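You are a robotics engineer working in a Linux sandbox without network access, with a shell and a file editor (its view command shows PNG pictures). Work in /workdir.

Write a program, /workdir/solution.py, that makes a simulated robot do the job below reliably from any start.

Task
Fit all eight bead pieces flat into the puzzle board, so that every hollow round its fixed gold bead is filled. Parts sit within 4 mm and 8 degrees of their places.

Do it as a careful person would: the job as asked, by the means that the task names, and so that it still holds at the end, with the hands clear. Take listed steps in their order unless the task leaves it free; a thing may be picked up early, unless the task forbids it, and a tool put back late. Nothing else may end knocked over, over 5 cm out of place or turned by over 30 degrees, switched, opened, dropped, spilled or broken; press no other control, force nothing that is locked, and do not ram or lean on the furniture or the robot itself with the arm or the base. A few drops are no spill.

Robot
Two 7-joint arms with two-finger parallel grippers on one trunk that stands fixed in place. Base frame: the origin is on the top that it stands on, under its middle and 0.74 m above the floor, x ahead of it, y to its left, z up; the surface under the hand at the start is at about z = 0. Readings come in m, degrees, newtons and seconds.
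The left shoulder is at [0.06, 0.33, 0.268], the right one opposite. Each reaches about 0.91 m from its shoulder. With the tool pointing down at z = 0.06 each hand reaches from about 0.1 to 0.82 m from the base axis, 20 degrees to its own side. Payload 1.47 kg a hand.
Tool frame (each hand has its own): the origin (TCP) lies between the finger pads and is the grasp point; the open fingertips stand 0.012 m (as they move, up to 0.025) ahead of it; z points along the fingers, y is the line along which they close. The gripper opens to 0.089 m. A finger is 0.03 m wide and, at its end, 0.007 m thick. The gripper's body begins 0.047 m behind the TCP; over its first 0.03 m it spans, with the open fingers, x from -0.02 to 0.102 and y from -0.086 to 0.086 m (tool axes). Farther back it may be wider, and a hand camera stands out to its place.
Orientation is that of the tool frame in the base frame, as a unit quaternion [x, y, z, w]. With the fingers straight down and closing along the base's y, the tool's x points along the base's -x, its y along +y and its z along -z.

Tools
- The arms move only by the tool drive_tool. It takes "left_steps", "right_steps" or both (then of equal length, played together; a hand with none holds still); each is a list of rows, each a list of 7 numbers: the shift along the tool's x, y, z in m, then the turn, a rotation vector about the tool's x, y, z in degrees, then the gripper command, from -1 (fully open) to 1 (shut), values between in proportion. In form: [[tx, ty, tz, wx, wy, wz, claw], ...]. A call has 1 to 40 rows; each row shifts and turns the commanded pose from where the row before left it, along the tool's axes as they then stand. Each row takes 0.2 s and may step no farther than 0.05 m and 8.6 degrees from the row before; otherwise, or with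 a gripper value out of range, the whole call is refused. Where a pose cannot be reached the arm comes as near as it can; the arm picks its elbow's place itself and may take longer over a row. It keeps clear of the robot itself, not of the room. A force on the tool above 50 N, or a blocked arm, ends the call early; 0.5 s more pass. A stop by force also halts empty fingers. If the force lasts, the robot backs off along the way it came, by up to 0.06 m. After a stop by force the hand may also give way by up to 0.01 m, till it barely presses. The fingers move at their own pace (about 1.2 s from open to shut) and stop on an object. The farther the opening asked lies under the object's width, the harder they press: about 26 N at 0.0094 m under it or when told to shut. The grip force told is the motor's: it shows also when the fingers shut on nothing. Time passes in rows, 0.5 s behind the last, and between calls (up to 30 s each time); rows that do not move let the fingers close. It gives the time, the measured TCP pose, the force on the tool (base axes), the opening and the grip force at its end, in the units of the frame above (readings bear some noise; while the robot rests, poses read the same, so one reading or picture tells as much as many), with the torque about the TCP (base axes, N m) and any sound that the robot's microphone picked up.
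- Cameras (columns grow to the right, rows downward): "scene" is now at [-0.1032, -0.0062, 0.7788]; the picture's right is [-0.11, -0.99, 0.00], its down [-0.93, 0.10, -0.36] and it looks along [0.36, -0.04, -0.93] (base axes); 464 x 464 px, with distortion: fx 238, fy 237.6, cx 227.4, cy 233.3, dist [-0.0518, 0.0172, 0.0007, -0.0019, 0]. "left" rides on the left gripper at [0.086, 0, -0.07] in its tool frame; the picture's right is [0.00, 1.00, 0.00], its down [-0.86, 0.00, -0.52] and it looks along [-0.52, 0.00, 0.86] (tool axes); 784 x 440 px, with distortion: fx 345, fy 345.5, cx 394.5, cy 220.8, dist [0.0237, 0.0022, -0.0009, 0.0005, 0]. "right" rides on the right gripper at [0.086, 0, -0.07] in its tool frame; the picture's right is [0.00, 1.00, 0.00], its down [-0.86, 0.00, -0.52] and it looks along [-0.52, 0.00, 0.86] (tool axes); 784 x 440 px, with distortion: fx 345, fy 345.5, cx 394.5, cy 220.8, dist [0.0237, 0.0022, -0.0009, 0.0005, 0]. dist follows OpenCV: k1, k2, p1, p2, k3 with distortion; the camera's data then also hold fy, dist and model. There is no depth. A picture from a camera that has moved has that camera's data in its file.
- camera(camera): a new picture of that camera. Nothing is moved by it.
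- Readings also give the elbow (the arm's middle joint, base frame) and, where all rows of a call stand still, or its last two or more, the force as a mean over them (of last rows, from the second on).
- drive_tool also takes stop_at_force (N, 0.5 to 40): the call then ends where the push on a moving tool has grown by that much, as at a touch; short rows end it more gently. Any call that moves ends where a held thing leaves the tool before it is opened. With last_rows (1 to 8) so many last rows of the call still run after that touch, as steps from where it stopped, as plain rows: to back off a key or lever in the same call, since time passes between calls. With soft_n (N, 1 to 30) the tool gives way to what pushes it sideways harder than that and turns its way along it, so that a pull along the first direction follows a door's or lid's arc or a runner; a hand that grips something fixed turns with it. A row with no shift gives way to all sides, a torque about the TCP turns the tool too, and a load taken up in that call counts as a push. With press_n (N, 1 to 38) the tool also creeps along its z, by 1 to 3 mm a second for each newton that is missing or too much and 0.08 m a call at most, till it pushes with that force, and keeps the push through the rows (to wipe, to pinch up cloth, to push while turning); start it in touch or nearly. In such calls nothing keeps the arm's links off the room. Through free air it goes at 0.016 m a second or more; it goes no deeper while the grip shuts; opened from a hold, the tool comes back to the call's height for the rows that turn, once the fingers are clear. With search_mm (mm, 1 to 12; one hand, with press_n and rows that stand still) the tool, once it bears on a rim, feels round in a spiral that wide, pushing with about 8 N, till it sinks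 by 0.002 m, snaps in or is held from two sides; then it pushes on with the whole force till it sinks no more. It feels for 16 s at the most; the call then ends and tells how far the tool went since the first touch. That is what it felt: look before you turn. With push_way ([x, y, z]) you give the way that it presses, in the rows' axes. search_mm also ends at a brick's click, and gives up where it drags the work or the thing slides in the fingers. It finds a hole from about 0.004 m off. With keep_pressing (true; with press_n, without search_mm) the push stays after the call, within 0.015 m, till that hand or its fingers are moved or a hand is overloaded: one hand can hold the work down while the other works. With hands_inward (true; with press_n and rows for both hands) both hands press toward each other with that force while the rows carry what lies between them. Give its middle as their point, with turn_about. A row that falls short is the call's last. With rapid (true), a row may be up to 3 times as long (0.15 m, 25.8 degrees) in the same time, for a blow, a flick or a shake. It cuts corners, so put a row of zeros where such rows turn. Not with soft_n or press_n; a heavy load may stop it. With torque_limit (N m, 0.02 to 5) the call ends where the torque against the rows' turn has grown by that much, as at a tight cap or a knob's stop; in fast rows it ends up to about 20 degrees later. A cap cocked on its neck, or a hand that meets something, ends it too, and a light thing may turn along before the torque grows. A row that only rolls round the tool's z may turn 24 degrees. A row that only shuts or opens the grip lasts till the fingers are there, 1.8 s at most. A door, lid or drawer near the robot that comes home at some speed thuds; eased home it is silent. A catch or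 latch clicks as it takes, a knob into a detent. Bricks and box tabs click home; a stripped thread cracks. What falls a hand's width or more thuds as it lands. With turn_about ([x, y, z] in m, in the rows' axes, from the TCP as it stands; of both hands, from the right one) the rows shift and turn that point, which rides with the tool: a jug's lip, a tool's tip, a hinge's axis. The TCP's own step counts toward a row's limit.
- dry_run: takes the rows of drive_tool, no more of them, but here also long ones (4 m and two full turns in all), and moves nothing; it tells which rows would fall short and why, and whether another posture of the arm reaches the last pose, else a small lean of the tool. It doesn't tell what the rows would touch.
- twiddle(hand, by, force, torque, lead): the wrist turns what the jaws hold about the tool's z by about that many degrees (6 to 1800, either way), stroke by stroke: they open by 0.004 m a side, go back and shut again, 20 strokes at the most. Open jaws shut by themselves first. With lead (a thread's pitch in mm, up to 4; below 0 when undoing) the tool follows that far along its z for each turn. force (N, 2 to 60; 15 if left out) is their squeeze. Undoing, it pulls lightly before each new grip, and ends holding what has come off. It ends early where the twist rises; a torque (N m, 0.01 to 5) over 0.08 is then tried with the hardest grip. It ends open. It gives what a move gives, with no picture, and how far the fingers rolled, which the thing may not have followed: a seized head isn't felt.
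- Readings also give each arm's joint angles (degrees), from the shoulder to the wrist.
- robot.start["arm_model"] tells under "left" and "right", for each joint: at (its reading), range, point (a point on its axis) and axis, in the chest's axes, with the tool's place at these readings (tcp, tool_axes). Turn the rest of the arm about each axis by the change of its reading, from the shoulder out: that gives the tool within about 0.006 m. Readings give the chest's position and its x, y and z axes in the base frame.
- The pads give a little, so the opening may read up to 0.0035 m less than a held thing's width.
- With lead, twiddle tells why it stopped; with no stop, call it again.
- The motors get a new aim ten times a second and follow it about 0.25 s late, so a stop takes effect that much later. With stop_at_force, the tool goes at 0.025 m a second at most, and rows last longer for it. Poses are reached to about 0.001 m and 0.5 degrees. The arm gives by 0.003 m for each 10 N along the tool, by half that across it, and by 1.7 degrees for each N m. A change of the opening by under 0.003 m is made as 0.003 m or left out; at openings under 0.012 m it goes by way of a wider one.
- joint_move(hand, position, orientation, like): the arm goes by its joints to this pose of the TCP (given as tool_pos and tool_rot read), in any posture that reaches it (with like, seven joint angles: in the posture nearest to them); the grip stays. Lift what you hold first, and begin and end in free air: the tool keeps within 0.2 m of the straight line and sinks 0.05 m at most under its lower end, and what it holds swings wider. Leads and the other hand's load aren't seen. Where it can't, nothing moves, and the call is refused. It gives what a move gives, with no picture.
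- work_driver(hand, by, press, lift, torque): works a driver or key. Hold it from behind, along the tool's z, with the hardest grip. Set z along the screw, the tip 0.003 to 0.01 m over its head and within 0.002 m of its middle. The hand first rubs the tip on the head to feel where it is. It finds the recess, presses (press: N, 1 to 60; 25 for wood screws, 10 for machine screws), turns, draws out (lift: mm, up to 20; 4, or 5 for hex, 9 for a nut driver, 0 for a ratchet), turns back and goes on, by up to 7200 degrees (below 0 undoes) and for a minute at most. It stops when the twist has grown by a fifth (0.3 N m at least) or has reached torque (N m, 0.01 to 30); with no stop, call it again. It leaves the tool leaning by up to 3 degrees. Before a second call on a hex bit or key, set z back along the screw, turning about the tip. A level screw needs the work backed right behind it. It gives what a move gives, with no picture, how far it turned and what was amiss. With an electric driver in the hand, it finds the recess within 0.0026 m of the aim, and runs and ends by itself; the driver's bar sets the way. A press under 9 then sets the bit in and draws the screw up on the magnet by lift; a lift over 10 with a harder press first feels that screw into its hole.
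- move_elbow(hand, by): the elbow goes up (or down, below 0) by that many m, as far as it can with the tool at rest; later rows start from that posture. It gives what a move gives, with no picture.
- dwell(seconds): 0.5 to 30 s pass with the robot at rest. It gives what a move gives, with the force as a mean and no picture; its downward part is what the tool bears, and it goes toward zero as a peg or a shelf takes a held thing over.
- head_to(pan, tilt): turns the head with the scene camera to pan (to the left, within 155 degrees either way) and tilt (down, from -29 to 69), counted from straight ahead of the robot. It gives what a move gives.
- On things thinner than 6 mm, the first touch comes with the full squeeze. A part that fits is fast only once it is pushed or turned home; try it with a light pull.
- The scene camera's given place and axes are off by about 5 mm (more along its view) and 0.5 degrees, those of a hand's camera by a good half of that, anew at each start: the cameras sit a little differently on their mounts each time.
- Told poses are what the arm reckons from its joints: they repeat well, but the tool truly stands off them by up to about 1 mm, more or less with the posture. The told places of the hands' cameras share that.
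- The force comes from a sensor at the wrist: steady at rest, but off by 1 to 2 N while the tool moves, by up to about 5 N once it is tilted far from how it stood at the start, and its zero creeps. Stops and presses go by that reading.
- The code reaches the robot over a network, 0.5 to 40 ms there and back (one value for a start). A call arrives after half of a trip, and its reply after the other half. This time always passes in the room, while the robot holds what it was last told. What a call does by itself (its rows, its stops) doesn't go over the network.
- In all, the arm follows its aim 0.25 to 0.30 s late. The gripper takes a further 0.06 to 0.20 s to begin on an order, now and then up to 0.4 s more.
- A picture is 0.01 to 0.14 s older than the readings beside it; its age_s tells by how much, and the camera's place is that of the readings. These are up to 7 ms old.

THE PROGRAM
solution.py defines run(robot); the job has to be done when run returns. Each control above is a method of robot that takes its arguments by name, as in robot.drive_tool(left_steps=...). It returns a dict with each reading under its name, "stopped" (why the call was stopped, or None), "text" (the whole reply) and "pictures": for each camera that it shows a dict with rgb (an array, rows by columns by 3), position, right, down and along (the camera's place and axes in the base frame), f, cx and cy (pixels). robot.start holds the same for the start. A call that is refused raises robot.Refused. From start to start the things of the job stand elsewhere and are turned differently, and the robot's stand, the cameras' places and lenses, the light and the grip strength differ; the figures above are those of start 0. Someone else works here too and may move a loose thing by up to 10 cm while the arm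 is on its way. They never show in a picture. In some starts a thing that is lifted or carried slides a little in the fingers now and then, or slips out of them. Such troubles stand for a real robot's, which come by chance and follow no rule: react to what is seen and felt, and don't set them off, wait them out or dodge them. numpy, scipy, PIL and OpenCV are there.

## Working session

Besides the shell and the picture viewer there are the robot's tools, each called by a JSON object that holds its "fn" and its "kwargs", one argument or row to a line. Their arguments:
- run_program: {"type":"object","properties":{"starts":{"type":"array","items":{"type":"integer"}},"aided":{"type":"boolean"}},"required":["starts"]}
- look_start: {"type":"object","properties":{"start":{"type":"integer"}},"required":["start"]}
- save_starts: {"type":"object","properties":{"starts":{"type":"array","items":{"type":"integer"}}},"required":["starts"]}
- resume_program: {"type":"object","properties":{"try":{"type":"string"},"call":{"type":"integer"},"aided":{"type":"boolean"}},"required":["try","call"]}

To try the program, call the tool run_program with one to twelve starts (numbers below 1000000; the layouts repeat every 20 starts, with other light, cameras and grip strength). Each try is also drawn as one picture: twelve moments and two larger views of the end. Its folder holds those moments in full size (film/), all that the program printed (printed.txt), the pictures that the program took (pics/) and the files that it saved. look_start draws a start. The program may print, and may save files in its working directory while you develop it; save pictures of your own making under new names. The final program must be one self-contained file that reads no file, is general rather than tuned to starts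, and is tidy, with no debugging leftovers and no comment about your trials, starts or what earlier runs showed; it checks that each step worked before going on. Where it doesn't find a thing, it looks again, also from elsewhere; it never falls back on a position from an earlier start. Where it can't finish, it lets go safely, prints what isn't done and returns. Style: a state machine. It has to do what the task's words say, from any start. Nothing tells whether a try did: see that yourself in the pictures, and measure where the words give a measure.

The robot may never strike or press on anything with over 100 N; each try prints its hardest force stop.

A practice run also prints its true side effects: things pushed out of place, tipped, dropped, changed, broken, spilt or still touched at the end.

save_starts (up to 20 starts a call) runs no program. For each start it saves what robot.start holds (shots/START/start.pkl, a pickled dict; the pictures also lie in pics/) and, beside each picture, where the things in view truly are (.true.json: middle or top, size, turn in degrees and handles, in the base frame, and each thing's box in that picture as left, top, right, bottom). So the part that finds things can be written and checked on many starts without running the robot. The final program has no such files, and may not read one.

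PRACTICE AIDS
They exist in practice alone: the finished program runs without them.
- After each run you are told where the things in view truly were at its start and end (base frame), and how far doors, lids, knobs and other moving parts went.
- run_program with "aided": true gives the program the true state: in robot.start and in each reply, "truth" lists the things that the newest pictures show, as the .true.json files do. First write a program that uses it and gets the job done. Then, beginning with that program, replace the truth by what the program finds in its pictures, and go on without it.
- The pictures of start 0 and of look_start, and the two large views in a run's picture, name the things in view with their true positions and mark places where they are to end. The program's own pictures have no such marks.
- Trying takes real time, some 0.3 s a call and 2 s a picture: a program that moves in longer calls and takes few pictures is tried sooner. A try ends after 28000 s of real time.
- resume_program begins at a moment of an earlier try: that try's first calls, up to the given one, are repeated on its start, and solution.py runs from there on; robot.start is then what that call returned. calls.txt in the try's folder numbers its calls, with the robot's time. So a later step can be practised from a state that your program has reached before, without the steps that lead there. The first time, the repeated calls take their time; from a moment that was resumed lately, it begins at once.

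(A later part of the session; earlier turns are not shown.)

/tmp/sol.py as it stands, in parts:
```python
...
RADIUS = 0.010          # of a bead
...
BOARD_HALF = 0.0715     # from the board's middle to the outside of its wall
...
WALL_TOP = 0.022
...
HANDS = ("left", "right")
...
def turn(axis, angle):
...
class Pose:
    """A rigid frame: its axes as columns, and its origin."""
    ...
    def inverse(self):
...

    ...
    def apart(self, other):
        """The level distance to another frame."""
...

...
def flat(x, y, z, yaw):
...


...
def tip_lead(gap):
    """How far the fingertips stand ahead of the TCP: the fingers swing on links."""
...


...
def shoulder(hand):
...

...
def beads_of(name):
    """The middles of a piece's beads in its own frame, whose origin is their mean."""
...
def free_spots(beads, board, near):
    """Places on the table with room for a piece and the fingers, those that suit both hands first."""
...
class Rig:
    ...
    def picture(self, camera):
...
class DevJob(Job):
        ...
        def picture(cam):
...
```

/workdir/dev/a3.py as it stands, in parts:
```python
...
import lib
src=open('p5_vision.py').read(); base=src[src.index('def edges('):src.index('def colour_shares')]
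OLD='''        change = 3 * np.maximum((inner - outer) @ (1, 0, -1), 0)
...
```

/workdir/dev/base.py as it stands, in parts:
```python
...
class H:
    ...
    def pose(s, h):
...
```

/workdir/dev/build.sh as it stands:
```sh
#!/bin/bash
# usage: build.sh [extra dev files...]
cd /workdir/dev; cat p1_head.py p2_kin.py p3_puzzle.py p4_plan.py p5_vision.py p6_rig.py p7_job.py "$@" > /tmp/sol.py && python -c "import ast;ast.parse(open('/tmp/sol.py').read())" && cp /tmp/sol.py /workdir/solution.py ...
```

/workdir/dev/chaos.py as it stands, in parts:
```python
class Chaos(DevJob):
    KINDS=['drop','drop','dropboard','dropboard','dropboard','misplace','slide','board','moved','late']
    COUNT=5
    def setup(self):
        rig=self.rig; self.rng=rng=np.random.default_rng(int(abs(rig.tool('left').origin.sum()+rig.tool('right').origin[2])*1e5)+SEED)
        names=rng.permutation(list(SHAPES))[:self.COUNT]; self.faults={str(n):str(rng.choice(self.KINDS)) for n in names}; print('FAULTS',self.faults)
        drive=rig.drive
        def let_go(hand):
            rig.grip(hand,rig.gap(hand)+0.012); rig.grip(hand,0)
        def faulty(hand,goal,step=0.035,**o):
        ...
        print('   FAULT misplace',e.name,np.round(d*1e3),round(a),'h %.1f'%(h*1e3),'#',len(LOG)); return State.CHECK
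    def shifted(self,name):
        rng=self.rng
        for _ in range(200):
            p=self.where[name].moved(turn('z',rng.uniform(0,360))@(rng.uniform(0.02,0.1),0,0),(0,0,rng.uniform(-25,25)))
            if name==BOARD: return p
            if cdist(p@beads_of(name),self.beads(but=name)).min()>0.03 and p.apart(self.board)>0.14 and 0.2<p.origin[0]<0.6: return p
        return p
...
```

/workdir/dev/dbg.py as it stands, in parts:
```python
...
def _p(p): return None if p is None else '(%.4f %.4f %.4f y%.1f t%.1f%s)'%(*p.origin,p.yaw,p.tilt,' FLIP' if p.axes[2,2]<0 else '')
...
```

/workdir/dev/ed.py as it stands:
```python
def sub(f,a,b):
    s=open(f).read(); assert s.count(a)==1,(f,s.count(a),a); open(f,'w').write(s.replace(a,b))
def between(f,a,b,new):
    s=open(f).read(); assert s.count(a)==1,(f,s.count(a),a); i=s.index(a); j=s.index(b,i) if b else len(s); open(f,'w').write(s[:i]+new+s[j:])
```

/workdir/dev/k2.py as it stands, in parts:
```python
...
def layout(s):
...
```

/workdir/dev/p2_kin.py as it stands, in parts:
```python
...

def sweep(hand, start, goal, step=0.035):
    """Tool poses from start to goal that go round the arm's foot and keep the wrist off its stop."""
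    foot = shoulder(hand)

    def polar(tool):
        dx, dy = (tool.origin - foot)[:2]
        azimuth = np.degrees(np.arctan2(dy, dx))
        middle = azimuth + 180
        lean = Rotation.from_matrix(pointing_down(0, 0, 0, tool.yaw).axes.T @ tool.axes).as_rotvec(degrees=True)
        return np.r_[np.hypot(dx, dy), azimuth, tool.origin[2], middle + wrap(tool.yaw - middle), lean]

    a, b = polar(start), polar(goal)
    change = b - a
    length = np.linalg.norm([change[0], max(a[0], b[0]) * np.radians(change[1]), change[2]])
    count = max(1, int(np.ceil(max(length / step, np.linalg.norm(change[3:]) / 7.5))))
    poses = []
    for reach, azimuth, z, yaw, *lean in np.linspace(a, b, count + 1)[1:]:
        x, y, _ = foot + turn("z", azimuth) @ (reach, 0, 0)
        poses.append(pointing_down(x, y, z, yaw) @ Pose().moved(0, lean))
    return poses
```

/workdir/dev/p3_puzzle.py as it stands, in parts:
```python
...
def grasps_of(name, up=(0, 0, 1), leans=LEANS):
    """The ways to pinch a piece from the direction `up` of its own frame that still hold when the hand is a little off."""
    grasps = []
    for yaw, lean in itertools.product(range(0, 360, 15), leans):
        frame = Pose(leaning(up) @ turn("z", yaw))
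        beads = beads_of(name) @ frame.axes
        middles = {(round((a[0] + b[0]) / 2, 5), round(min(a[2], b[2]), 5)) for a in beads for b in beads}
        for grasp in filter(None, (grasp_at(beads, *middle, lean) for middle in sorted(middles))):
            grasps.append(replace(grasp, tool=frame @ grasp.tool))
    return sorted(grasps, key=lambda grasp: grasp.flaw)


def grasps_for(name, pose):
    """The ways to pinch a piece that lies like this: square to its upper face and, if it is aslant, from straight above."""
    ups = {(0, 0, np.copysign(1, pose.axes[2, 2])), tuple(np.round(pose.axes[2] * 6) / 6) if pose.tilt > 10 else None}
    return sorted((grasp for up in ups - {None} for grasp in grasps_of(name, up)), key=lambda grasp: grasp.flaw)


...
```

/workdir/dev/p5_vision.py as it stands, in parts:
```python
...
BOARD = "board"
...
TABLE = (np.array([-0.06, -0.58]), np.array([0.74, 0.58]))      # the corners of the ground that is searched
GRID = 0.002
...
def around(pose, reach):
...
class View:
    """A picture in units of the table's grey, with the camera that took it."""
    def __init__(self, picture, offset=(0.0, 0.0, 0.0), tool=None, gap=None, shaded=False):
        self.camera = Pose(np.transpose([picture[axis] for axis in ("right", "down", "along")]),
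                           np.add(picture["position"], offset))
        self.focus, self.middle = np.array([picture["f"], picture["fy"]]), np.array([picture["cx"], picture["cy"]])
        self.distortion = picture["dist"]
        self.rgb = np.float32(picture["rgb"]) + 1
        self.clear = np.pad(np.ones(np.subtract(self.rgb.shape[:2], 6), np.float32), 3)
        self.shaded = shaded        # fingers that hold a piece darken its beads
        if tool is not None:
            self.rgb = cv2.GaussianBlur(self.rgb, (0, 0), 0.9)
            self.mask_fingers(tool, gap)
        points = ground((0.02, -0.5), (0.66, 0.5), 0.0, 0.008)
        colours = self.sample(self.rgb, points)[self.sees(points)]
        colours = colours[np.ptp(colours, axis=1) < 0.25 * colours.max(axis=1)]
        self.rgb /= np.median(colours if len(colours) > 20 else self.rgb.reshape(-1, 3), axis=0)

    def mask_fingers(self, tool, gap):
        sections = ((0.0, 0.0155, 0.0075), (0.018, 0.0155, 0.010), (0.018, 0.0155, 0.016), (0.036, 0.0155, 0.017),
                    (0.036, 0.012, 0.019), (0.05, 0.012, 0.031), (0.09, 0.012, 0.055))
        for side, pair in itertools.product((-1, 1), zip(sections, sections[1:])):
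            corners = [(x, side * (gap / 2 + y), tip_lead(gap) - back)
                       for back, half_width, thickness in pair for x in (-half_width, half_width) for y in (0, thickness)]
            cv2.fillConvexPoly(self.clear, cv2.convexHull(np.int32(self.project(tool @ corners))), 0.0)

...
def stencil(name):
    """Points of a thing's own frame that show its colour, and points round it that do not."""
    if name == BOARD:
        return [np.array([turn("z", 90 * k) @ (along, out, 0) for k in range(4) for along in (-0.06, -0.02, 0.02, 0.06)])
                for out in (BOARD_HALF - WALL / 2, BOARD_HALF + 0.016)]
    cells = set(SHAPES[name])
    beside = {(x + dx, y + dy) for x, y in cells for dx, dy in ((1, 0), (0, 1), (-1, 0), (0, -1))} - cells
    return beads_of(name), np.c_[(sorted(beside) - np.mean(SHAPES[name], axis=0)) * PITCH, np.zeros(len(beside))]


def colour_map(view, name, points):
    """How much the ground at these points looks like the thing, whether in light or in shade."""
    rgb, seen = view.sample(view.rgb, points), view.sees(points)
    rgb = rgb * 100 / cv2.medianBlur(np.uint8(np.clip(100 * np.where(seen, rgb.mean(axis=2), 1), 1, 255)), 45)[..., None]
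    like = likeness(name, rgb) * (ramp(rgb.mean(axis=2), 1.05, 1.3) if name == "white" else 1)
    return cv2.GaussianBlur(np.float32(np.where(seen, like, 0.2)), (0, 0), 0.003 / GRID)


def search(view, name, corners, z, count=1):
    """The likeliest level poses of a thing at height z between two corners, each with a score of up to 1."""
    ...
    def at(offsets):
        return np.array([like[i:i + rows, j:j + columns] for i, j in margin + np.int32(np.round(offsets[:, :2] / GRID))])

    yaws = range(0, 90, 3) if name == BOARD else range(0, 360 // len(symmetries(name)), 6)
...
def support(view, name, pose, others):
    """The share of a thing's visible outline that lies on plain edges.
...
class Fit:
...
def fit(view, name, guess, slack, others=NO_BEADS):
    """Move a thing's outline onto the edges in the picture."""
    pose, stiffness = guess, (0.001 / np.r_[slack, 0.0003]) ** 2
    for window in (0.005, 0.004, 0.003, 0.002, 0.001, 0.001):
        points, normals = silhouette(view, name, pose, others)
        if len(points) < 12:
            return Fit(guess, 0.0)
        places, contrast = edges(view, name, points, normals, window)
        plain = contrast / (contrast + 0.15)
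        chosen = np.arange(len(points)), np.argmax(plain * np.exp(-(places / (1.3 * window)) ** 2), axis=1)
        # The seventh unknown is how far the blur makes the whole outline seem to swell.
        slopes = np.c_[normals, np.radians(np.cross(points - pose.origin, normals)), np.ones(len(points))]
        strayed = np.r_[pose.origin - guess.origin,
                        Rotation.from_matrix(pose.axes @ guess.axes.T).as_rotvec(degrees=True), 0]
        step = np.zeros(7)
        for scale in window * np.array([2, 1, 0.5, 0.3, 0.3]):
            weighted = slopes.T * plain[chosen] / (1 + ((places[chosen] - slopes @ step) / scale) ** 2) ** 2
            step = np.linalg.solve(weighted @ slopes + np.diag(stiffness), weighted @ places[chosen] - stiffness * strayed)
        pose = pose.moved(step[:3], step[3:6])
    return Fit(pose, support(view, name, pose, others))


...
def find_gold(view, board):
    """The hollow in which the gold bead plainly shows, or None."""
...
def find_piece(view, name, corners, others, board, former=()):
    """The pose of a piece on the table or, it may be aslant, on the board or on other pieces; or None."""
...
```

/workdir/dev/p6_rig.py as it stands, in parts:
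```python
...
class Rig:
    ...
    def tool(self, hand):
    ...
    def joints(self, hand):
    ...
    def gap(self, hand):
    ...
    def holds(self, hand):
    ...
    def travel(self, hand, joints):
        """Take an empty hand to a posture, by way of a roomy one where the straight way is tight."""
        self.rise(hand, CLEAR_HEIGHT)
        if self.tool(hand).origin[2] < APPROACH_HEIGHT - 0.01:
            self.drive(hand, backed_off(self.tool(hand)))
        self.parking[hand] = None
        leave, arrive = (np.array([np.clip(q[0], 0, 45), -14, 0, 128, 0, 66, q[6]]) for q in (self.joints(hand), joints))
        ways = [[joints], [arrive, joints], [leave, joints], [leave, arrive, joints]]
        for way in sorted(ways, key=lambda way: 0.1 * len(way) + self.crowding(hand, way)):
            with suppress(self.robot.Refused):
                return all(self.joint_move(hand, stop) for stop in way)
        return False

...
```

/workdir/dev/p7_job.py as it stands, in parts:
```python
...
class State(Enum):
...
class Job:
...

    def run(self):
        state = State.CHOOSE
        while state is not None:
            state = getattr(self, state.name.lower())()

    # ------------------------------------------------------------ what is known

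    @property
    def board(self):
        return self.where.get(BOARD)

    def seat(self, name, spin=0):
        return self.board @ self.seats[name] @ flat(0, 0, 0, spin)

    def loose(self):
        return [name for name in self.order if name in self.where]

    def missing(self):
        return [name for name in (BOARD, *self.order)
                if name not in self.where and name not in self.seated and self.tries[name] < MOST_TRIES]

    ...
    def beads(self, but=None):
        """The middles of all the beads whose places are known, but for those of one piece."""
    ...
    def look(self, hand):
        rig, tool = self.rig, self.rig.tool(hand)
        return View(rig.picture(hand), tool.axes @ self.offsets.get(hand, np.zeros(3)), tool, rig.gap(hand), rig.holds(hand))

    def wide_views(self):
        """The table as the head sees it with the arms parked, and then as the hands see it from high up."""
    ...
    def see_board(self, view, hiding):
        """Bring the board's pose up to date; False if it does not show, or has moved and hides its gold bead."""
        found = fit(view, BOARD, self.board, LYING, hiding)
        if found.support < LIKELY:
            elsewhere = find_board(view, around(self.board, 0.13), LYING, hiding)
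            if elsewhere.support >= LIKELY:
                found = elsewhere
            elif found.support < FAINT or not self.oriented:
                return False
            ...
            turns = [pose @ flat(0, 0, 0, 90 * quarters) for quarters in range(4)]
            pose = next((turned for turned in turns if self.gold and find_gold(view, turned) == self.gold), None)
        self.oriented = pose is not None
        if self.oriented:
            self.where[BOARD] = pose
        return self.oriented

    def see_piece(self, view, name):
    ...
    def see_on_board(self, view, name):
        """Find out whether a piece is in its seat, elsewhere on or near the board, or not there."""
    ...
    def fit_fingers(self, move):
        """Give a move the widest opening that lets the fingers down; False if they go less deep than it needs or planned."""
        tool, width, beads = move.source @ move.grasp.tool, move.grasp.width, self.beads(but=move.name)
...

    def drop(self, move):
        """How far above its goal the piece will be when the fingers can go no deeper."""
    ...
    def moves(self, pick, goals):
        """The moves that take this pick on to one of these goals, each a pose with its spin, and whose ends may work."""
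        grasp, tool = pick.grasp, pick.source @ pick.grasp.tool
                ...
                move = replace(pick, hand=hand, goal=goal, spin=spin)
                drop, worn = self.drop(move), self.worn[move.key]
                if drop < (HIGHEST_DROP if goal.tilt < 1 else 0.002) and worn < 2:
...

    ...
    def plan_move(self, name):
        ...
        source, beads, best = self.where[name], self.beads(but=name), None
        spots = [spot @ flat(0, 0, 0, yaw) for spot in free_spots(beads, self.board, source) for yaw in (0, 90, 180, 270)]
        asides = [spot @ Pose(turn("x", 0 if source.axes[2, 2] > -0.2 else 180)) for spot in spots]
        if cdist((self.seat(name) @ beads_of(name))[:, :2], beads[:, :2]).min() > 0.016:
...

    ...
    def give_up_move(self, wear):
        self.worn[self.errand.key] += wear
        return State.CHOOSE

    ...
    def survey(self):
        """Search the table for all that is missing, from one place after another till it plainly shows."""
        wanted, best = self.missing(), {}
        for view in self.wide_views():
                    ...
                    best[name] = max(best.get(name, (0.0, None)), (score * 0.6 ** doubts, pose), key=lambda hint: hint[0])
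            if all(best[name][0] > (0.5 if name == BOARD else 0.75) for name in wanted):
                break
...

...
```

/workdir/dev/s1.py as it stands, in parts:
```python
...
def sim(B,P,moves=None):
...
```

```bash
cd /workdir/dev; cat > t3.py <<'E'
from ed import *
sub('p5_vision.py','''        self.rgb /= np.median(colours if len(colours) > 20 else self.rgb.reshape(-1, 3), axis=0)
''','''        self.rgb /= np.median(colours if len(colours) > 20 else self.rgb.reshape(-1, 3), axis=0)
        glaring = np.asarray(picture["rgb"])[..., 0] > 252      # bright wood loses red there and would look yellow
        self.rgb[glaring, 0] = np.maximum(self.rgb[glaring, 0], self.rgb[glaring] @ (0, 1.75, -0.75))
''')
sub('p5_vision.py','''    return Fit(pose, support(view, name, pose, others))
''','''    off_the_table = name == BOARD and abs(pose.origin[2]) > 5 * slack[2]
    return Fit(pose, 0.0 if off_the_table else support(view, name, pose, others))
''')
sub('p7_job.py','''            pose = next((turned for turned in turns if self.gold and find_gold(view, turned) == self.gold), None)
        self.oriented = pose is not None
        if self.oriented:
            self.where[BOARD] = pose
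        return self.oriented
''','''            matches = [self.gold is not None and find_gold(view, turned) == self.gold for turned in turns]
            pose, self.oriented = turns[np.argmax(matches)], any(matches)
        self.where[BOARD] = pose
        return self.oriented
''')
sub('p4_plan.py','''    @property
    def key(self):
        return self.name, self.hand, self.rolls
''','''    @property
    def key(self):
        return self.name, self.hand, self.rolls
''')
sub('p4_plan.py','''    @property
    def key(self):
        return self.name, self.hand, id(self.grasp), self.spin
''','''    @property
    def keys(self):
        """What a failure is blamed on, in equal parts: the pick, and the pick with this goal."""
        pick = self.name, self.hand, id(self.grasp)
        return pick, (*pick, self.spin)
''')
sub('p7_job.py','''self.drop(move), self.worn[move.key]''','''self.drop(move), sum(self.worn[key] for key in move.keys)''')
sub('p7_job.py','''        self.worn[self.errand.key] += wear
        return State.CHOOSE''','''        self.worn.update({key: wear / 2 for key in self.errand.keys})
        return State.CHOOSE''')
E
python t3.py; grep -n "\.key\b" p7_job.py; cat s1.py; awk 'length>120{print FILENAME": "FNR": "length}' p[1-7]_*.py
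```

```text
179:        return [replace(errand, cost=errand.cost + wear * self.worn[errand.key]) for errand in errands]
335:        self.worn[look.key] += 1
357:        self.worn[look.key] += 1
385:        self.worn[look.key] += 1
# offline planner run over the layouts, with perfect execution
from k2 import *
class Fake:
    start={}; Refused=KeyError
SEATS=solve_tiling({(x,y) for x in range(6) for y in range(6)}-{(2,4)},NAMES); ORDER=best_order(SEATS,np.r_[cell_xy((2,4)),SEAT])
def minroom(m):
    k=PARKINGS.index(m.parking)
    return min(clearances(outline(m.hand,posture(m.hand,t),m.opening),parked_outlines(other(m.hand)))[k] for t in m.route())
def job_of(B,P):
    j=Job(Fake()); j.where={BOARD:B,**P}; j.gold=(2,4); j.seats=SEATS; j.order=ORDER; j.rig.parking={'left':None,'right':-90}; return j
def sim(B,P,moves=None):
    j=job_of(B,P); out=[]; T=0
    for _ in range(24):
        t=time.process_time(); m=next((m for m in (j.plan_move(n) for n in j.loose()) if m),None); T=max(T,time.process_time()-t)
        if m is None: break
        if moves is not None: moves.append(m)
        r=minroom(m); d=j.drop(m)
        if m.spin is None or m.grasp.flaw>1.1 or r<0.025 or d>0.0136: out.append('%s:%s%s f%.1f r%.0f d%.0f'%(m.name,m.hand[0],'R' if m.spin is None else '',m.grasp.flaw,r*1e3,d*1e3))
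        j.rig.parking={m.hand:None,other(m.hand):m.parking}
        if m.spin is None: j.where[m.name]=m.goal
        else: j.seated.add(m.name); del j.where[m.name]
    return j.loose(),round(T,1),out
def gold_layout(s):
    B,P=layout(s); return B,P
if __name__=='__main__':
    print(ORDER)
    for s in range(20):
        B,P=gold_layout(s); print(s,round(B.yaw),*sim(B,P),flush=True)
p3_puzzle.py: 91: 123
p3_puzzle.py: 103: 124
p5_vision.py: 75: 122
p5_vision.py: 105: 121
p5_vision.py: 115: 121
p5_vision.py: 129: 121
p5_vision.py: 259: 123
p6_rig.py: 93: 121
p7_job.py: 91: 125
p7_job.py: 187: 125
p7_job.py: 200: 121
p7_job.py: 242: 122
p7_job.py: 311: 122
```

```bash
cd /workdir/dev; cat > t3.py <<'E'
from ed import *
sub('p3_puzzle.py','''"""The ways to pinch a piece from the direction `up` of its own frame that still hold when the hand is a little off."""''','''"""The ways to pinch a piece from the direction `up` of its own frame that hold even with the hand a little off."""''')
sub('p3_puzzle.py','''"""The ways to pinch a piece that lies like this: square to its upper face and, if it is aslant, from straight above."""''','''"""The ways to pinch a piece that lies like this: square to its upper face and, if it is aslant, from above."""''')
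sub('p5_vision.py','''            corners = [(x, side * (gap / 2 + y), tip_lead(gap) - back)
                       for back, half_width, thickness in pair for x in (-half_width, half_width) for y in (0, thickness)]''','''            corners = [(x, side * (gap / 2 + y), tip_lead(gap) - back) for back, half_width, thickness in pair
                       for x in (-half_width, half_width) for y in (0, thickness)]''')
sub('p5_vision.py','''        return [np.array([turn("z", 90 * k) @ (along, out, 0) for k in range(4) for along in (-0.06, -0.02, 0.02, 0.06)])
''','''        return [np.array([turn("z", 90 * k) @ (along, out, 0) for k in range(4) for along in np.r_[-0.06:0.06:4j]])
''')
sub('p5_vision.py','''    rgb = rgb * 100 / cv2.medianBlur(np.uint8(np.clip(100 * np.where(seen, rgb.mean(axis=2), 1), 1, 255)), 45)[..., None]
''','''    light = cv2.medianBlur(np.uint8(np.clip(100 * np.where(seen, rgb.mean(axis=2), 1), 1, 255)), 45) / 100
    rgb = rgb / light[..., None]
''')
sub('p5_vision.py','''        return np.array([like[i:i + rows, j:j + columns] for i, j in margin + np.int32(np.round(offsets[:, :2] / GRID))])
''','''        starts = margin + np.int32(np.round(offsets[:, :2] / GRID))
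        return np.array([like[i:i + rows, j:j + columns] for i, j in starts])
''')
sub('p5_vision.py','''            step = np.linalg.solve(weighted @ slopes + np.diag(stiffness), weighted @ places[chosen] - stiffness * strayed)
''','''            pull = weighted @ places[chosen] - stiffness * strayed
            step = np.linalg.solve(weighted @ slopes + np.diag(stiffness), pull)
''')
sub('p6_rig.py','''        leave, arrive = (np.array([np.clip(q[0], 0, 45), -14, 0, 128, 0, 66, q[6]]) for q in (self.joints(hand), joints))
''','''        leave, arrive = roomy(self.joints(hand)), roomy(joints)
''')
sub('p2_kin.py','''def sweep(hand''','''def roomy(joints):
    """A posture near this one with the hand high over the table and well away from the rest of the robot."""
    return np.array([np.clip(joints[0], 0, 45), -14, 0, 128, 0, 66, joints[6]])


def sweep(hand''')
sub('p7_job.py','''        return View(rig.picture(hand), tool.axes @ self.offsets.get(hand, np.zeros(3)), tool, rig.gap(hand), rig.holds(hand))
''','''        offset = tool.axes @ self.offsets.get(hand, np.zeros(3))
        return View(rig.picture(hand), offset, tool, rig.gap(hand), rig.holds(hand))
''')
sub('p7_job.py','''"""Give a move the widest opening that lets the fingers down; False if they go less deep than it needs or planned."""''','''"""Give a move the widest opening that lets the fingers down; False if they would not go deep enough."""''')
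sub('p7_job.py','''"""The moves that take this pick on to one of these goals, each a pose with its spin, and whose ends may work."""''','''"""The moves from this pick to these goals, each a pose with its spin, whose two ends may work."""''')
sub('p7_job.py','''        spots = [spot @ flat(0, 0, 0, yaw) for spot in free_spots(beads, self.board, source) for yaw in (0, 90, 180, 270)]
''','''        spots = [spot @ flat(0, 0, 0, 90 * k) for spot in free_spots(beads, self.board, source) for k in range(4)]
''')
between('p7_job.py','''        wanted, best = self.missing(), {}''','''            if all(best''','''        wanted = self.missing()
        best = {name: (0.0, None) for name in wanted}
        for view in self.wide_views():
            for name in wanted:
                for score, pose in search(view, name, TABLE, WALL_TOP if name == BOARD else RADIUS, 3):
                    behind_arm = pose.origin[0] < 0.12 and abs(pose.origin[1]) > 0.36
                    doubts = behind_arm + sum(thing == name and pose.apart(spot) < 0.03 for thing, spot in self.misses)
                    best[name] = max(best[name], (score * 0.6 ** doubts, pose), key=lambda hint: hint[0])
''')
sub('chaos.py','''    def shifted(self,name):''','''    def see_on_board(self,view,name):
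        super().see_on_board(view,name)
        if self.faults.get(name)=='press' and name in self.seated:
            del self.faults[name]; self.seated.discard(name); self.where[name]=find_piece(view,name,around(self.board,0.11),self.beads(),self.board) or self.seat(name); print('   FAULT press',name,_p(self.where[name]))
    def check(self):
        n=self.errand.name; s=super().check()
        if self.faults.get(n)=='press' and n in self.seated: self.seated.discard(n); self.where[n]=self.seat(n); self.board_in_doubt=True
        return s
    def shifted(self,name):''')
sub('chaos.py',"KINDS=['drop','drop','dropboard','dropboard','dropboard','misplace','slide','board','moved','late']","KINDS=['press','press','board','board','misplace','slide','drop']")
E
python t3.py;  awk 'length>120{print FILENAME": "FNR": "length}' p[1-7]_*.py; sed -i 's/np.r_\[-0.06:0.06:4j\]/np.linspace(-0.06, 0.06, 4)/' p5_vision.py; awk 'length>120{print FILENAME": "FNR": "length}' p[1-7]_*.py; timeout 550 python s1.py; ./build.sh dbg.py chaos.py
```

```text
p5_vision.py: 105: 122
['black', 'blue', 'purple', 'pink', 'red', 'orange', 'green', 'white']
0 -157 [] 5.6 ['black:rR f0.0 r27 d0', 'pink:rR f11.6 r28 d0', 'red:rR f6.3 r66 d0', 'orange:l f0.0 r7 d6', 'green:l f0.5 r6 d13']
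1 -125 [] 1.5 []
2 63 [] 1.4 ['blue:l f0.5 r4 d0']
3 107 [] 1.6 []
4 109 [] 1.5 []
5 8 [] 6.9 ['black:l f0.0 r16 d6', 'white:r f5.3 r39 d16']
6 -149 [] 1.7 []
7 -66 [] 2.7 ['black:rR f3.8 r42 d0']
8 -124 [] 1.6 []
9 -16 [] 1.6 []
10 -88 [] 3.0 []
11 -178 [] 1.7 ['green:r f0.5 r9 d6']
12 -80 [] 3.4 ['black:lR f7.4 r28 d0', 'purple:lR f2.4 r7 d0', 'red:l f0.5 r24 d6']
13 -3 [] 7.8 ['white:l f2.6 r5 d14']
14 79 [] 4.3 ['purple:lR f6.3 r10 d0', 'pink:lR f5.3 r5 d0', 'orange:l f0.5 r5 d6', 'white:l f1.0 r18 d13']
15 88 [] 1.5 []
16 75 [] 2.9 []
17 -80 [] 1.6 []
18 153 [] 1.7 ['pink:l f3.8 r124 d7']
19 93 [] 1.6 []
1732 /workdir/solution.py
```

{"fn": "run_program", "kwargs": {
  "starts": [421,423,426],
  "aided": true
}}

```text
start 421: the program ran to its end; ended at 364 s after 276 calls; force stops 0; side effects: none; picture: runs/025_start421/film.png
truly, at the start (base frame, m): puzzle board middle [0.226, -0.022, 0.015], turned -125.0 degrees; bead puzzle piece middle [0.393, 0.132, 0.01], turned 26.0 degrees; bead puzzle piece middle [0.378, -0.2, 0.01], turned -21.0 degrees; bead puzzle piece middle [0.441, 0.336, 0.01], turned -100.0 degrees; bead puzzle piece middle [0.477, -0.008, 0.01], turned 73.0 degrees; bead puzzle piece middle [0.259, -0.19, 0.01], turned -2.0 degrees; bead puzzle piece middle [0.219, 0.173, 0.01], turned -73.0 degrees; bead puzzle piece middle [0.311, 0.259, 0.01], turned -159.0 degrees; bead puzzle piece middle [0.542, -0.205, 0.01], turned -176.0 degrees
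truly, at the end (base frame, m): puzzle board middle [0.226, -0.021, 0.015], turned -125.0 degrees; bead puzzle piece middle [0.27, -0.014, 0.02], turned -125.0 degrees; bead puzzle piece middle [0.242, -0.07, 0.02], turned -124.0 degrees; bead puzzle piece middle [0.253, -0.003, 0.02], turned -126.0 degrees; bead puzzle piece middle [0.217, -0.053, 0.02], turned -126.0 degrees; bead puzzle piece middle [0.212, -0.024, 0.02], turned 55.0 degrees; bead puzzle piece middle [0.216, 0.036, 0.02], turned -125.0 degrees; bead puzzle piece middle [0.199, 0.011, 0.02], turned -125.0 degrees; bead puzzle piece middle [0.169, -0.031, 0.02], turned -126.0 degrees
FAULTS {'green': 'board', 'red': 'press', 'black': 'misplace', 'orange': 'board', 'pink': 'drop'}
    0s #0 SURVEY missing []
    8s #1 CALIBRATE l board p-90 (0,) [-4.6 -3.4  3.3]
   20s #4 INSPECT l board p-90 (0,) (0.2262 -0.0209 0.0000 y54.6 t0.0) seated 0  
   22s #5 CALIBRATE r black p-90 w40 f0.0  [ 3.2 -0.6  1.7]
   FAULT misplace black [13.  1.  0.] 8 h 7.1 # 12
   38s #8 APPROACH r black p-90 w40 f0.0  pi ca in ch ok
   66s #13 APPROACH l blue p-90 w61 f0.5  pi ca in ch ok
   95s #19 APPROACH r purple p-90 w41 f0.5  pi ca in ch ok
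   FAULT drop pink (0.2571 0.1385 0.0805 y-49.4 t0.5 FLIP) # 28
  126s #25 APPROACH r pink p-90 w40 f0.5  pi ca RECOVER (0.3028 0.1654 0.0100 y-61.8 t0.0 FLIP)
  149s #29 APPROACH r pink p-90 w20 f12.5 RELOC(0.2911 0.0846 0.0314 y-175.3 t72.0) pi ca SET_DOWN
  176s #33 APPROACH r pink p-90 w40 f0.5  (0.3276 0.0692 0.0101 y-147.1 t0.0)
  179s #34 APPROACH r pink p-90 w40 f0.5  pi ca in ch ok
  199s #40 APPROACH r red p-90 w61 f0.5  pi ca in ch NOT SEATED
   FAULT press red (0.2803 -0.0126 0.0208 y-125.4 t1.9)
  227s #46 INSPECT r board p-90 (0,) (0.2261 -0.0210 0.0000 y54.9 t0.0) seated 4 [('red', '(0.2803 -0.0126 0.0208 y-125.4 t1.9)')] 
  232s #47 PRESS r red p-90 (0,)
  242s #47 INSPECT r board p-90 (-30,) (0.2267 -0.0209 0.0000 y54.9 t0.0) seated 5  
   FAULT board (0.2004 -0.0592 0.0000 y44.3 t0.0)
  247s #48 APPROACH r orange p-90 w20 f0.0  pi ca in ch ok
   FAULT board (0.2107 -0.1015 0.0000 y79.3 t0.0)
  274s #55 APPROACH r green p-90 w41 f0.5  pi ca RECOVER None SET_DOWN
  303s #58 APPROACH l green p-90 w40 f0.5  pi ca in ch ok
  332s #65 APPROACH l white p-90 w49 f1.0  pi ca in ch ok
  356s #71 INSPECT l board p-90 (-30,) (0.2271 -0.0206 0.0000 y54.8 t0.0) seated 8  
Done: all eight pieces are seated in the board.
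  360s #72 FINISH end 364s ext 0.509

start 423: the program ran to its end; ended at 400 s after 326 calls; force stops 0; side effects: none; picture: runs/025_start423/film.png
truly, at the start (base frame, m): puzzle board middle [0.224, 0.059, 0.015], turned 107.0 degrees; bead puzzle piece middle [0.253, -0.131, 0.01], turned 74.0 degrees; bead puzzle piece middle [0.494, 0.368, 0.01], turned 154.0 degrees; bead puzzle piece middle [0.114, -0.207, 0.01], turned 162.0 degrees; bead puzzle piece middle [0.25, 0.222, 0.01], turned 127.0 degrees; bead puzzle piece middle [0.49, 0.265, 0.01], turned 141.0 degrees; bead puzzle piece middle [0.509, -0.245, 0.01], turned 94.0 degrees; bead puzzle piece middle [0.399, -0.01, 0.01], turned -87.0 degrees; bead puzzle piece middle [0.469, 0.124, 0.01], turned -172.0 degrees; stock box middle [0.695, 0.586, 0.075], turned -92.0 degrees; stock box middle [0.695, 0.59, 0.025], turned -85.0 degrees
truly, at the end (base frame, m): puzzle board middle [0.224, 0.058, 0.015], turned 107.0 degrees; bead puzzle piece middle [0.204, 0.02, 0.02], turned 107.0 degrees; bead puzzle piece middle [0.176, 0.076, 0.02], turned 107.0 degrees; bead puzzle piece middle [0.223, 0.026, 0.02], turned 108.0 degrees; bead puzzle piece middle [0.205, 0.085, 0.02], turned 107.0 degrees; bead puzzle piece middle [0.231, 0.071, 0.02], turned 107.0 degrees; bead puzzle piece middle [0.275, 0.032, 0.02], turned 107.0 degrees; bead puzzle piece middle [0.266, 0.061, 0.02], turned 107.0 degrees; bead puzzle piece middle [0.251, 0.11, 0.02], turned -164.0 degrees
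FAULTS {'red': 'misplace', 'purple': 'board', 'orange': 'drop', 'pink': 'slide', 'black': 'board'}
    0s #0 SURVEY missing []
    6s #1 CALIBRATE l board p-90 (0,) [-0.  -1.7 -5.8]
   18s #4 INSPECT l board p-90 (0,) (0.2238 0.0577 0.0000 y17.1 t0.0) seated 0  
   FAULT board (0.2049 0.1422 0.0000 y-5.6 t0.0)
   20s #5 APPROACH l black p-90 w40 f0.0  pi ca RECOVER None SET_DOWN
   51s #9 INSPECT l board p-90 (-30,) (0.2236 0.0580 0.0000 y17.1 t0.0) seated 0  
   54s #10 APPROACH l black p-90 w40 f0.0  pi ca in ch ok
   74s #16 APPROACH l blue p-60 w34 f1.0  pi ca in ch ok
  100s #22 CALIBRATE r purple p-90 w41 f0.5  [-0.5 -1.5 -1.5]
   FAULT board (0.3110 0.0817 0.0000 y34.2 t0.0)
  114s #25 APPROACH r purple p-90 w41 f0.5  pi ca RECOVER None SET_DOWN
  144s #29 INSPECT r board p-90 (0,) (0.2243 0.0572 0.0000 y16.9 t0.0) seated 2  
  147s #30 APPROACH r purple p-90 w41 f0.5  pi ca in ch ok
   FAULT slide pink 4 -22 # 38
    STOPPED drive_tool stopped in row 2 (right hand): the held thing left the tool; the commanded pose is now the measured one 0.0399 0.0
  168s #36 APPROACH r pink p-90 w40 f0.5  pi ca RECOVER (0.3915 -0.0741 0.0102 y1.1 t0.0)
  186s #40 APPROACH r pink p-90 w40 f0.5  pi ca in ch ok
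   FAULT misplace red [-1. 11.  0.] 3 h 18.1 # 51
  208s #46 APPROACH r red p-90 w61 f0.5  pi ca in ch ok
   FAULT drop orange (0.4384 0.2487 0.0794 y142.4 t0.2 FLIP) # 55
  235s #52 APPROACH l orange p-90 w40 f0.5  pi ca RECOVER (0.4134 0.3240 0.0099 y109.9 t0.0 FLIP)
  259s #56 APPROACH l orange p-90 w20 f0.0 RELOC(0.4800 0.0600 0.0100 y90.0 t0.0 FLIP) pi ca SET_DOWN
  283s #60 APPROACH l orange p-90 w20 f12.7 RELOC(0.3916 0.0292 0.0254 y85.3 t72.0) pi ca SET_DOWN
  307s #64 APPROACH l orange p-90 w40 f0.5  (0.3968 -0.0050 0.0101 y81.5 t0.0)
  311s #65 APPROACH l orange p-90 w40 f0.5  pi ca in ch ok
  330s #71 APPROACH r green p-90 w40 f0.5  pi ca in ch ok
  360s #77 APPROACH l white p-90 w49 f1.0  pi ca in ch ok
  391s #83 INSPECT l board p-90 (30,) (0.2244 0.0574 0.0000 y17.0 t0.0) seated 8  
Done: all eight pieces are seated in the board.
  396s #84 FINISH end 400s ext 0.509

start 426: the program ran to its end; ended at 287 s after 233 calls; force stops 0; side effects: none; picture: runs/025_start426/film.png
truly, at the start (base frame, m): puzzle board middle [0.468, 0.096, 0.015], turned -149.0 degrees; bead puzzle piece middle [0.188, -0.168, 0.01], turned 159.0 degrees; bead puzzle piece middle [0.164, 0.157, 0.01], turned 117.0 degrees; bead puzzle piece middle [0.287, -0.129, 0.01], turned 157.0 degrees; bead puzzle piece middle [0.307, 0.053, 0.01], turned 80.0 degrees; bead puzzle piece middle [0.269, 0.147, 0.01], turned 57.0 degrees; bead puzzle piece middle [0.404, -0.175, 0.01], turned -55.0 degrees; bead puzzle piece middle [0.491, -0.053, 0.01], turned -25.0 degrees; bead puzzle piece middle [0.195, 0.011, 0.01], turned 84.0 degrees; stock jar middle [0.698, -0.35, 0.055], turned 130.0 degrees
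truly, at the end (base frame, m): puzzle board middle [0.468, 0.096, 0.015], turned -149.0 degrees; bead puzzle piece middle [0.51, 0.086, 0.02], turned -148.0 degrees; bead puzzle piece middle [0.462, 0.046, 0.02], turned -148.0 degrees; bead puzzle piece middle [0.5, 0.103, 0.02], turned -148.0 degrees; bead puzzle piece middle [0.446, 0.071, 0.02], turned -149.0 degrees; bead puzzle piece middle [0.453, 0.099, 0.02], turned 31.0 degrees; bead puzzle piece middle [0.481, 0.152, 0.02], turned -148.0 degrees; bead puzzle piece middle [0.455, 0.136, 0.02], turned -148.0 degrees; bead puzzle piece middle [0.411, 0.11, 0.02], turned -59.0 degrees
FAULTS {'black': 'drop', 'orange': 'slide', 'green': 'board', 'blue': 'misplace', 'purple': 'press'}
    0s #0 SURVEY missing []
    5s #1 CALIBRATE l board p-90 (0,) [ 3.3  2.9 -3.6]
   16s #4 INSPECT l board p-90 (0,) (0.4683 0.0954 0.0000 y31.4 t0.0) seated 0  
   FAULT drop black (0.2612 0.0236 0.0800 y-174.9 t0.2 FLIP) # 8
   18s #5 APPROACH l black p-90 w41 f0.0  pi ca RECOVER (0.2158 0.0553 0.0099 y34.5 t0.0)
   41s #9 APPROACH l black p-90 w40 f0.0  pi ca in ch ok
   FAULT misplace blue [-4.  7.  0.] 13 h 7.3 # 19
   62s #15 APPROACH l blue p-90 w61 f0.5  pi ca in ch ok
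   89s #20 APPROACH l purple p-90 w41 f0.5  pi ca in ch NOT SEATED
   FAULT press purple (0.4816 0.1570 0.0201 y-148.2 t0.3)
  112s #26 INSPECT l board p-90 (-30,) (0.4679 0.0954 0.0000 y31.4 t0.0) seated 2 [('purple', '(0.4816 0.1570 0.0201 y-148.2 t0.3)')] 
  116s #27 PRESS l purple p-90 (0,)
  128s #27 INSPECT l board p-90 (30,) (0.4683 0.0950 0.0000 y31.4 t0.0) seated 3  
  132s #28 APPROACH l pink p-90 w40 f0.5  pi ca in ch ok
  156s #34 APPROACH l red p-90 w61 f0.5  pi ca in ch ok
  186s #40 CALIBRATE r orange p-90 w20 f0.0  [-1.1  4.  -1.3]
   FAULT slide orange 0 -11 # 45
  203s #43 APPROACH r orange p-90 w20 f0.0  pi ca in ch ok
   FAULT board (0.4578 0.0331 0.0000 y52.6 t0.0)
  228s #49 APPROACH r green p-90 w40 f0.5  pi ca in ch ok
  255s #56 APPROACH r white p-90 w49 f1.0  pi ca in ch ok
  280s #62 INSPECT r board p-90 (0,) (0.4685 0.0968 0.0000 y31.6 t0.0) seated 8  
Done: all eight pieces are seated in the board.
  284s #63 FINISH end 287s ext 0.511
```

```bash
cd /workdir/dev; head -30 s2.py s4.py s5.py; sed -n 103,108p p5_vision.py; cat > t4.py <<'E'
from k2 import *
A=[];Bs=[]
for s in range(20):
    B,P=layout(s); Bs.append(B.origin[:2])
    pts=np.array([p.origin[:2] for p in P.values()]); D=cdist(pts,pts)+np.eye(8)
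    bd=min(cdist(P[a]@beads_of(a),P[b]@beads_of(b)).min() for a in P for b in P if a<b)
    wall=min(np.abs(B.inverse()@P[a]@beads_of(a))[:,:2].max(1).min() for a in P)-BOARD_HALF
    print(s,B.origin[:2].round(2),'x',pts[:,0].min().round(2),pts[:,0].max().round(2),'y',pts[:,1].min().round(2),pts[:,1].max().round(2),'dmin %.3f bead %.3f wall %.3f'%(D.min(),bd,wall),'foot %.3f mast %.3f'%(min(np.linalg.norm(pts-shoulder(h)[:2],axis=1).min() for h in HANDS),np.linalg.norm(pts,axis=1).min()))
E
python t4.py
```

```text
==> s2.py <==
from s1 import *
rng=np.random.default_rng(int(sys.argv[1])); out=Counter(); T=[]
for i in range(int(sys.argv[2])):
    s=rng.integers(20); B,P=layout(s); P=dict(P); n=NAMES[rng.integers(8)]
    while True:
        kind=rng.integers(3)
        if kind==0: f=HANDS[rng.integers(2)]; o=shoulder(f)+turn('z',SIDE[f]*rng.uniform(-125,35))@(rng.uniform(.11,.15),0,0)
        elif kind==1: o=turn('z',rng.uniform(-90,90))@(rng.uniform(.10,.14),0,0)
        else: o=(rng.uniform(0,.68),rng.uniform(-.5,.5))
        p=flat(o[0],o[1],RADIUS,rng.uniform(0,360))
        if min(p.apart(Pose(origin=shoulder(h))) for h in HANDS)<0.11 or p.apart(Pose())<0.1 or np.abs(B.inverse()@p.origin)[:2].max()<0.12: continue
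        if o[0]<0.15 and abs(o[1])>0.33: continue
        if min(p.apart(q) for k,q in P.items() if k!=n)>0.08: break
    P[n]=p; j=job_of(B,P)
    for k in ORDER[:ORDER.index(n)]: j.seated.add(k); del j.where[k]
    t=time.process_time(); m=j.plan_move(n); T.append(time.process_time()-t)
    out[kind,m is not None]+=1
    if m is None: print('NONE',s,n,p.origin,round(p.yaw),flush=True)
print(out,np.percentile(T,[50,90,100]))

==> s4.py <==
# pieces lying against the board's wall or against each other, either side up
from s1 import *
rng=np.random.default_rng(int(sys.argv[1])); out=Counter(); T=[]
for i in range(int(sys.argv[2])):
    s=rng.integers(20); B,P=layout(s); P=dict(P); k=rng.integers(8); n=ORDER[k]; j=job_of(B,P)
    for m in ORDER[:k]: j.seated.add(m); del j.where[m]
    while True:
        p=flat(rng.uniform(-.08,.08),0.1,RADIUS,rng.uniform(0,360))@Pose(turn('x',180*(n in HANDED and rng.random()<0.6))); b=p@beads_of(n)
        p=B@flat(0,0,0,90*rng.integers(4))@p.moved((0,BOARD_HALF+RADIUS+rng.uniform(0,.003)-b[:,1].min(),0)); b=p@beads_of(n)
        if min(np.hypot(*(b-shoulder(h))[:,:2].T).min() for h in HANDS)>0.09 and np.hypot(*b[:,:2].T).min()>0.07 and cdist(b,j.beads(but=n)).min()>0.02: break
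    j.where[n]=p; t=time.process_time(); m=j.plan_move(n); T.append(time.process_time()-t); out[m is not None]+=1
    if m is None: print('NONE',s,n,p.origin,round(p.yaw),p.axes[2,2],flush=True)
print(out,np.percentile(T,[50,90,100]))

==> s5.py <==
from s1 import *
import re
TH={s:{} for s in range(20)}
for f in glob.glob('/workdir/runs/*_start*/log.pkl'):
    s=int(re.search(r'start(\d+)',f).group(1))%20
    try: L=pickle.load(open(f,'rb'))
    except Exception: continue
    for l in L:
        for t in (l.get('truth') or []) if isinstance(l,dict) else []:
            if 'puzzle' not in t['name']: TH[s][t['name'],tuple(np.round(t['centre'],2))]=t
for f in glob.glob('/workdir/shots/*/**/*.true.json',recursive=True):
    s=int(f.split('/')[3])%20
    for t in json.load(open(f))['things']:
        if 'puzzle' not in t['name']: TH[s][t['name'],tuple(np.round(t['centre'],2))]=t
for s in range(20):
    B,P=layout(s); M=[]; sim(B,P,M); S=np.vstack([np.vstack(outline(m.hand,posture(m.hand,t),m.opening)) for m in M for t in m.route()]); low=S[S[:,2]-S[:,3]<0.13]
    print(s,'pieces x<=%.2f hand x<=%.2f'%(max(p.origin[0] for p in P.values()),(low[:,0]+low[:,3]).max()),[(t['name'][6:],*[round(float(c),2) for c in t['centre'][:2]],'piece %.2f'%min(p.apart(Pose(origin=t['centre'])) for p in P.values()),'hand %.2f'%((np.hypot(*(low[:,:2]-t['centre'][:2]).T)-low[:,3]).min()-max(t['size'][:2])/2)) for t in TH[s].values() if t['centre'][2]>0.03])
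    """Points of a thing's own frame that show its colour, and points round it that do not."""
    if name == BOARD:
        return [np.array([turn("z", 90 * k) @ (along, out, 0) for k in range(4) for along in np.linspace(-0.06, 0.06, 4)])
                for out in (BOARD_HALF - WALL / 2, BOARD_HALF + 0.016)]
    cells = set(SHAPES[name])
    beside = {(x + dx, y + dy) for x, y in cells for dx, dy in ((1, 0), (0, 1), (-1, 0), (0, -1))} - cells
0 [ 0.14 -0.17] x 0.17 0.41 y -0.41 0.33 dmin 0.084 bead 0.060 wall 0.084 foot 0.114 mast 0.200
1 [ 0.23 -0.02] x 0.21 0.54 y -0.2 0.34 dmin 0.126 bead 0.083 wall 0.041 foot 0.219 mast 0.277
2 [ 0.19 -0.13] x 0.17 0.57 y -0.29 0.3 dmin 0.113 bead 0.087 wall 0.063 foot 0.116 mast 0.292
3 [0.22 0.06] x 0.11 0.51 y -0.25 0.37 dmin 0.101 bead 0.069 wall 0.051 foot 0.138 mast 0.233
4 [0.54 0.05] x 0.26 0.59 y -0.24 0.27 dmin 0.096 bead 0.052 wall 0.090 foot 0.275 mast 0.276
5 [ 0.32 -0.1 ] x 0.16 0.52 y -0.41 0.28 dmin 0.115 bead 0.084 wall 0.058 foot 0.140 mast 0.164
6 [0.47 0.1 ] x 0.16 0.49 y -0.18 0.16 dmin 0.096 bead 0.064 wall 0.045 foot 0.196 mast 0.195
7 [0.27 0.13] x 0.17 0.59 y -0.25 0.36 dmin 0.137 bead 0.095 wall 0.070 foot 0.158 mast 0.273
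8 [0.47 0.04] x 0.2 0.41 y -0.33 0.3 dmin 0.081 bead 0.050 wall 0.083 foot 0.216 mast 0.209
9 [0.25 0.01] x 0.18 0.49 y -0.18 0.3 dmin 0.097 bead 0.062 wall 0.047 foot 0.215 mast 0.234
10 [ 0.28 -0.02] x 0.12 0.48 y -0.43 0.28 dmin 0.105 bead 0.082 wall 0.066 foot 0.159 mast 0.153
11 [0.33 0.02] x 0.11 0.48 y -0.28 0.31 dmin 0.132 bead 0.101 wall 0.038 foot 0.145 mast 0.168
12 [0.4  0.05] x 0.06 0.35 y -0.23 0.22 dmin 0.095 bead 0.067 wall 0.065 foot 0.110 mast 0.137
13 [0.3  0.05] x 0.17 0.57 y -0.28 0.35 dmin 0.094 bead 0.069 wall 0.042 foot 0.123 mast 0.305
14 [ 0.24 -0.07] x 0.0 0.45 y -0.25 0.23 dmin 0.122 bead 0.089 wall 0.037 foot 0.116 mast 0.103
15 [0.45 0.21] x 0.2 0.55 y -0.26 0.26 dmin 0.112 bead 0.069 wall 0.072 foot 0.175 mast 0.202
16 [0.4 0.1] x 0.12 0.54 y -0.22 0.29 dmin 0.114 bead 0.074 wall 0.050 foot 0.135 mast 0.155
17 [ 0.3  -0.04] x 0.16 0.48 y -0.35 0.28 dmin 0.102 bead 0.058 wall 0.046 foot 0.169 mast 0.157
18 [0.32 0.03] x 0.1 0.53 y -0.26 0.36 dmin 0.095 bead 0.065 wall 0.083 foot 0.126 mast 0.234
19 [ 0.36 -0.01] x 0.17 0.54 y -0.29 0.38 dmin 0.093 bead 0.053 wall 0.049 foot 0.228 mast 0.196
```

```bash
cd /workdir/dev; python - <<'E'
from ed import *
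sub('p5_vision.py','''        return [np.array([turn("z", 90 * k) @ (along, out, 0) for k in range(4) for along in np.linspace(-0.06, 0.06, 4)])
''','''        stations = np.linspace(-0.06, 0.06, 4)
        return [np.array([turn("z", 90 * k) @ (along, out, 0) for k in range(4) for along in stations])
''')
E
cat > s6.py <<'E'
from s1 import *
rng=np.random.default_rng(int(sys.argv[1])); ok=0; N=int(sys.argv[2]); FEET=[Pose(origin=shoulder(h)) for h in HANDS]
for i in range(N):
    while True:
        B=flat(rng.uniform(0.13,0.55) if i%2 else rng.uniform(0.13,0.25),rng.uniform(-.22,.22),0,rng.uniform(0,360))
        if min(B.apart(f) for f in FEET)>0.172 and B.apart(Pose())>0.17: break
    P={}
    for n in NAMES:
        while True:
            p=flat(rng.uniform(0.0,0.6),rng.uniform(-.43,.43),RADIUS,rng.uniform(0,360))
            if p.origin[0]<0.17 and abs(p.origin[1])>0.26: continue
            if min(p.apart(f) for f in FEET)>0.11 and p.apart(Pose())>0.10 and np.abs(B.inverse()@p@beads_of(n))[:,:2].max(1).min()>BOARD_HALF+0.037 and all(p.apart(q)>0.085 for q in P.values()): break
        P[n]=p
    left,T,out=sim(B,P); ok+=not left
    if left: print('STUCK',i,B.origin[:2],round(B.yaw),[(n,P[n].origin[:2].round(3)) for n in left],T,out,flush=True)
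print(ok,'of',N)
E
(timeout 570 python s6.py 1 22 > /tmp/a1.txt 2>&1 & timeout 570 python s6.py 2 22 > /tmp/a2.txt 2>&1; wait); cat /tmp/a1.txt /tmp/a2.txt
```

```text
22 of 22
22 of 22
```

```bash
cd /workdir/dev; ./build.sh; mkdir -p old/v18; cp p*_*.py old/v18/; cd ..; python - <<'E'
import ast,re,collections
src=open('solution.py').read(); t=ast.parse(src)
used=collections.Counter()
for n in ast.walk(t):
    if isinstance(n,ast.Name) and isinstance(n.ctx,ast.Load): used[n.id]+=1
    if isinstance(n,ast.Attribute) and isinstance(n.ctx,ast.Load): used[n.attr]+=1
defs=[]
for n in ast.walk(t):
    if isinstance(n,(ast.FunctionDef,ast.ClassDef)): defs.append(n.name)
    if isinstance(n,(ast.Import,ast.ImportFrom)): defs+=[(a.asname or a.name) for a in n.names]
    if isinstance(n,ast.Name) and isinstance(n.ctx,ast.Store): defs.append(n.id)
    if isinstance(n,ast.Attribute) and isinstance(n.ctx,ast.Store): defs.append(n.attr)
print(sorted({d for d in defs if not used[d]}))
for f in ast.walk(t):
    if isinstance(f,ast.FunctionDef):
        loads={n.id for n in ast.walk(f) if isinstance(n,ast.Name) and isinstance(n.ctx,ast.Load)}
        st={n.id for n in ast.walk(f) if isinstance(n,ast.Name) and isinstance(n.ctx,ast.Store)}|{a.arg for a in f.args.args}
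        if st-loads-{'_','self'}: print(f.name,st-loads-{'_','self'})
print(max(map(len,src.splitlines())), re.findall(r'open\(|pickle|truth|DEV|TODO|debug|trial|start \d',src), src.count('print('))
E
grep -n -B3 -A1 "^# ------------------------------------------------------------.-" solution.py | head -70; grep -n "trial" solution.py
```

```text
1603 /workdir/solution.py
['_', '__eq__', '__hash__', '__init__', '__matmul__', 'approach', 'calibrate', 'carry', 'check', 'choose', 'insert', 'inspect', 'locate', 'press', 'recover', 'set_down', 'survey']
120 ['trial', 'trial', 'trial'] 3
14-from scipy.spatial.distance import cdist
15-from scipy.spatial.transform import Rotation
16-
17:# ---------------------------------------------------------------- the puzzle
18-
--
37-}
38-HANDED = ("orange", "blue", "pink")     # the shapes that differ from their mirror images
39-
40:# ---------------------------------------------------------------- the robot
41-
--
128-    return np.sqrt(0.055 ** 2 - (gap / 2 - 0.0095) ** 2) - 0.030
129-
130-
131:# ---------------------------------------------------------------- arm geometry
132-
--
262-    return poses
263-
264-
265:# ---------------------------------------------------------------- tiling and grasps
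266-
--
391-    return max(0.0, (np.maximum(on_beads, on_board) - points[:, 2]).max())
392-
393-
394:# ---------------------------------------------------------------- planning
395-
--
552-        if cost < least:
553-            best, least = errand, cost
554-    return best
555:# ---------------------------------------------------------------- seeing
556-
--
927-    return True
928-
929-
930:# ---------------------------------------------------------------- driving the robot
931-
--
1056-        if errand.opening > self.opening[hand]:
1057-            self.grip(hand, errand.opening)
1058-        return True
1059:# ---------------------------------------------------------------- the job
1060-
824:    """The best of the fits that begin at these guesses; the first that is sure ends the trial."""
911:        trials = zip(*(scattered(guess, 0.008, 25, 25, 40) for guess in [found.pose] + guesses))
912:        found = best_fit(view, name, itertools.chain(*trials), FREE, others)
```

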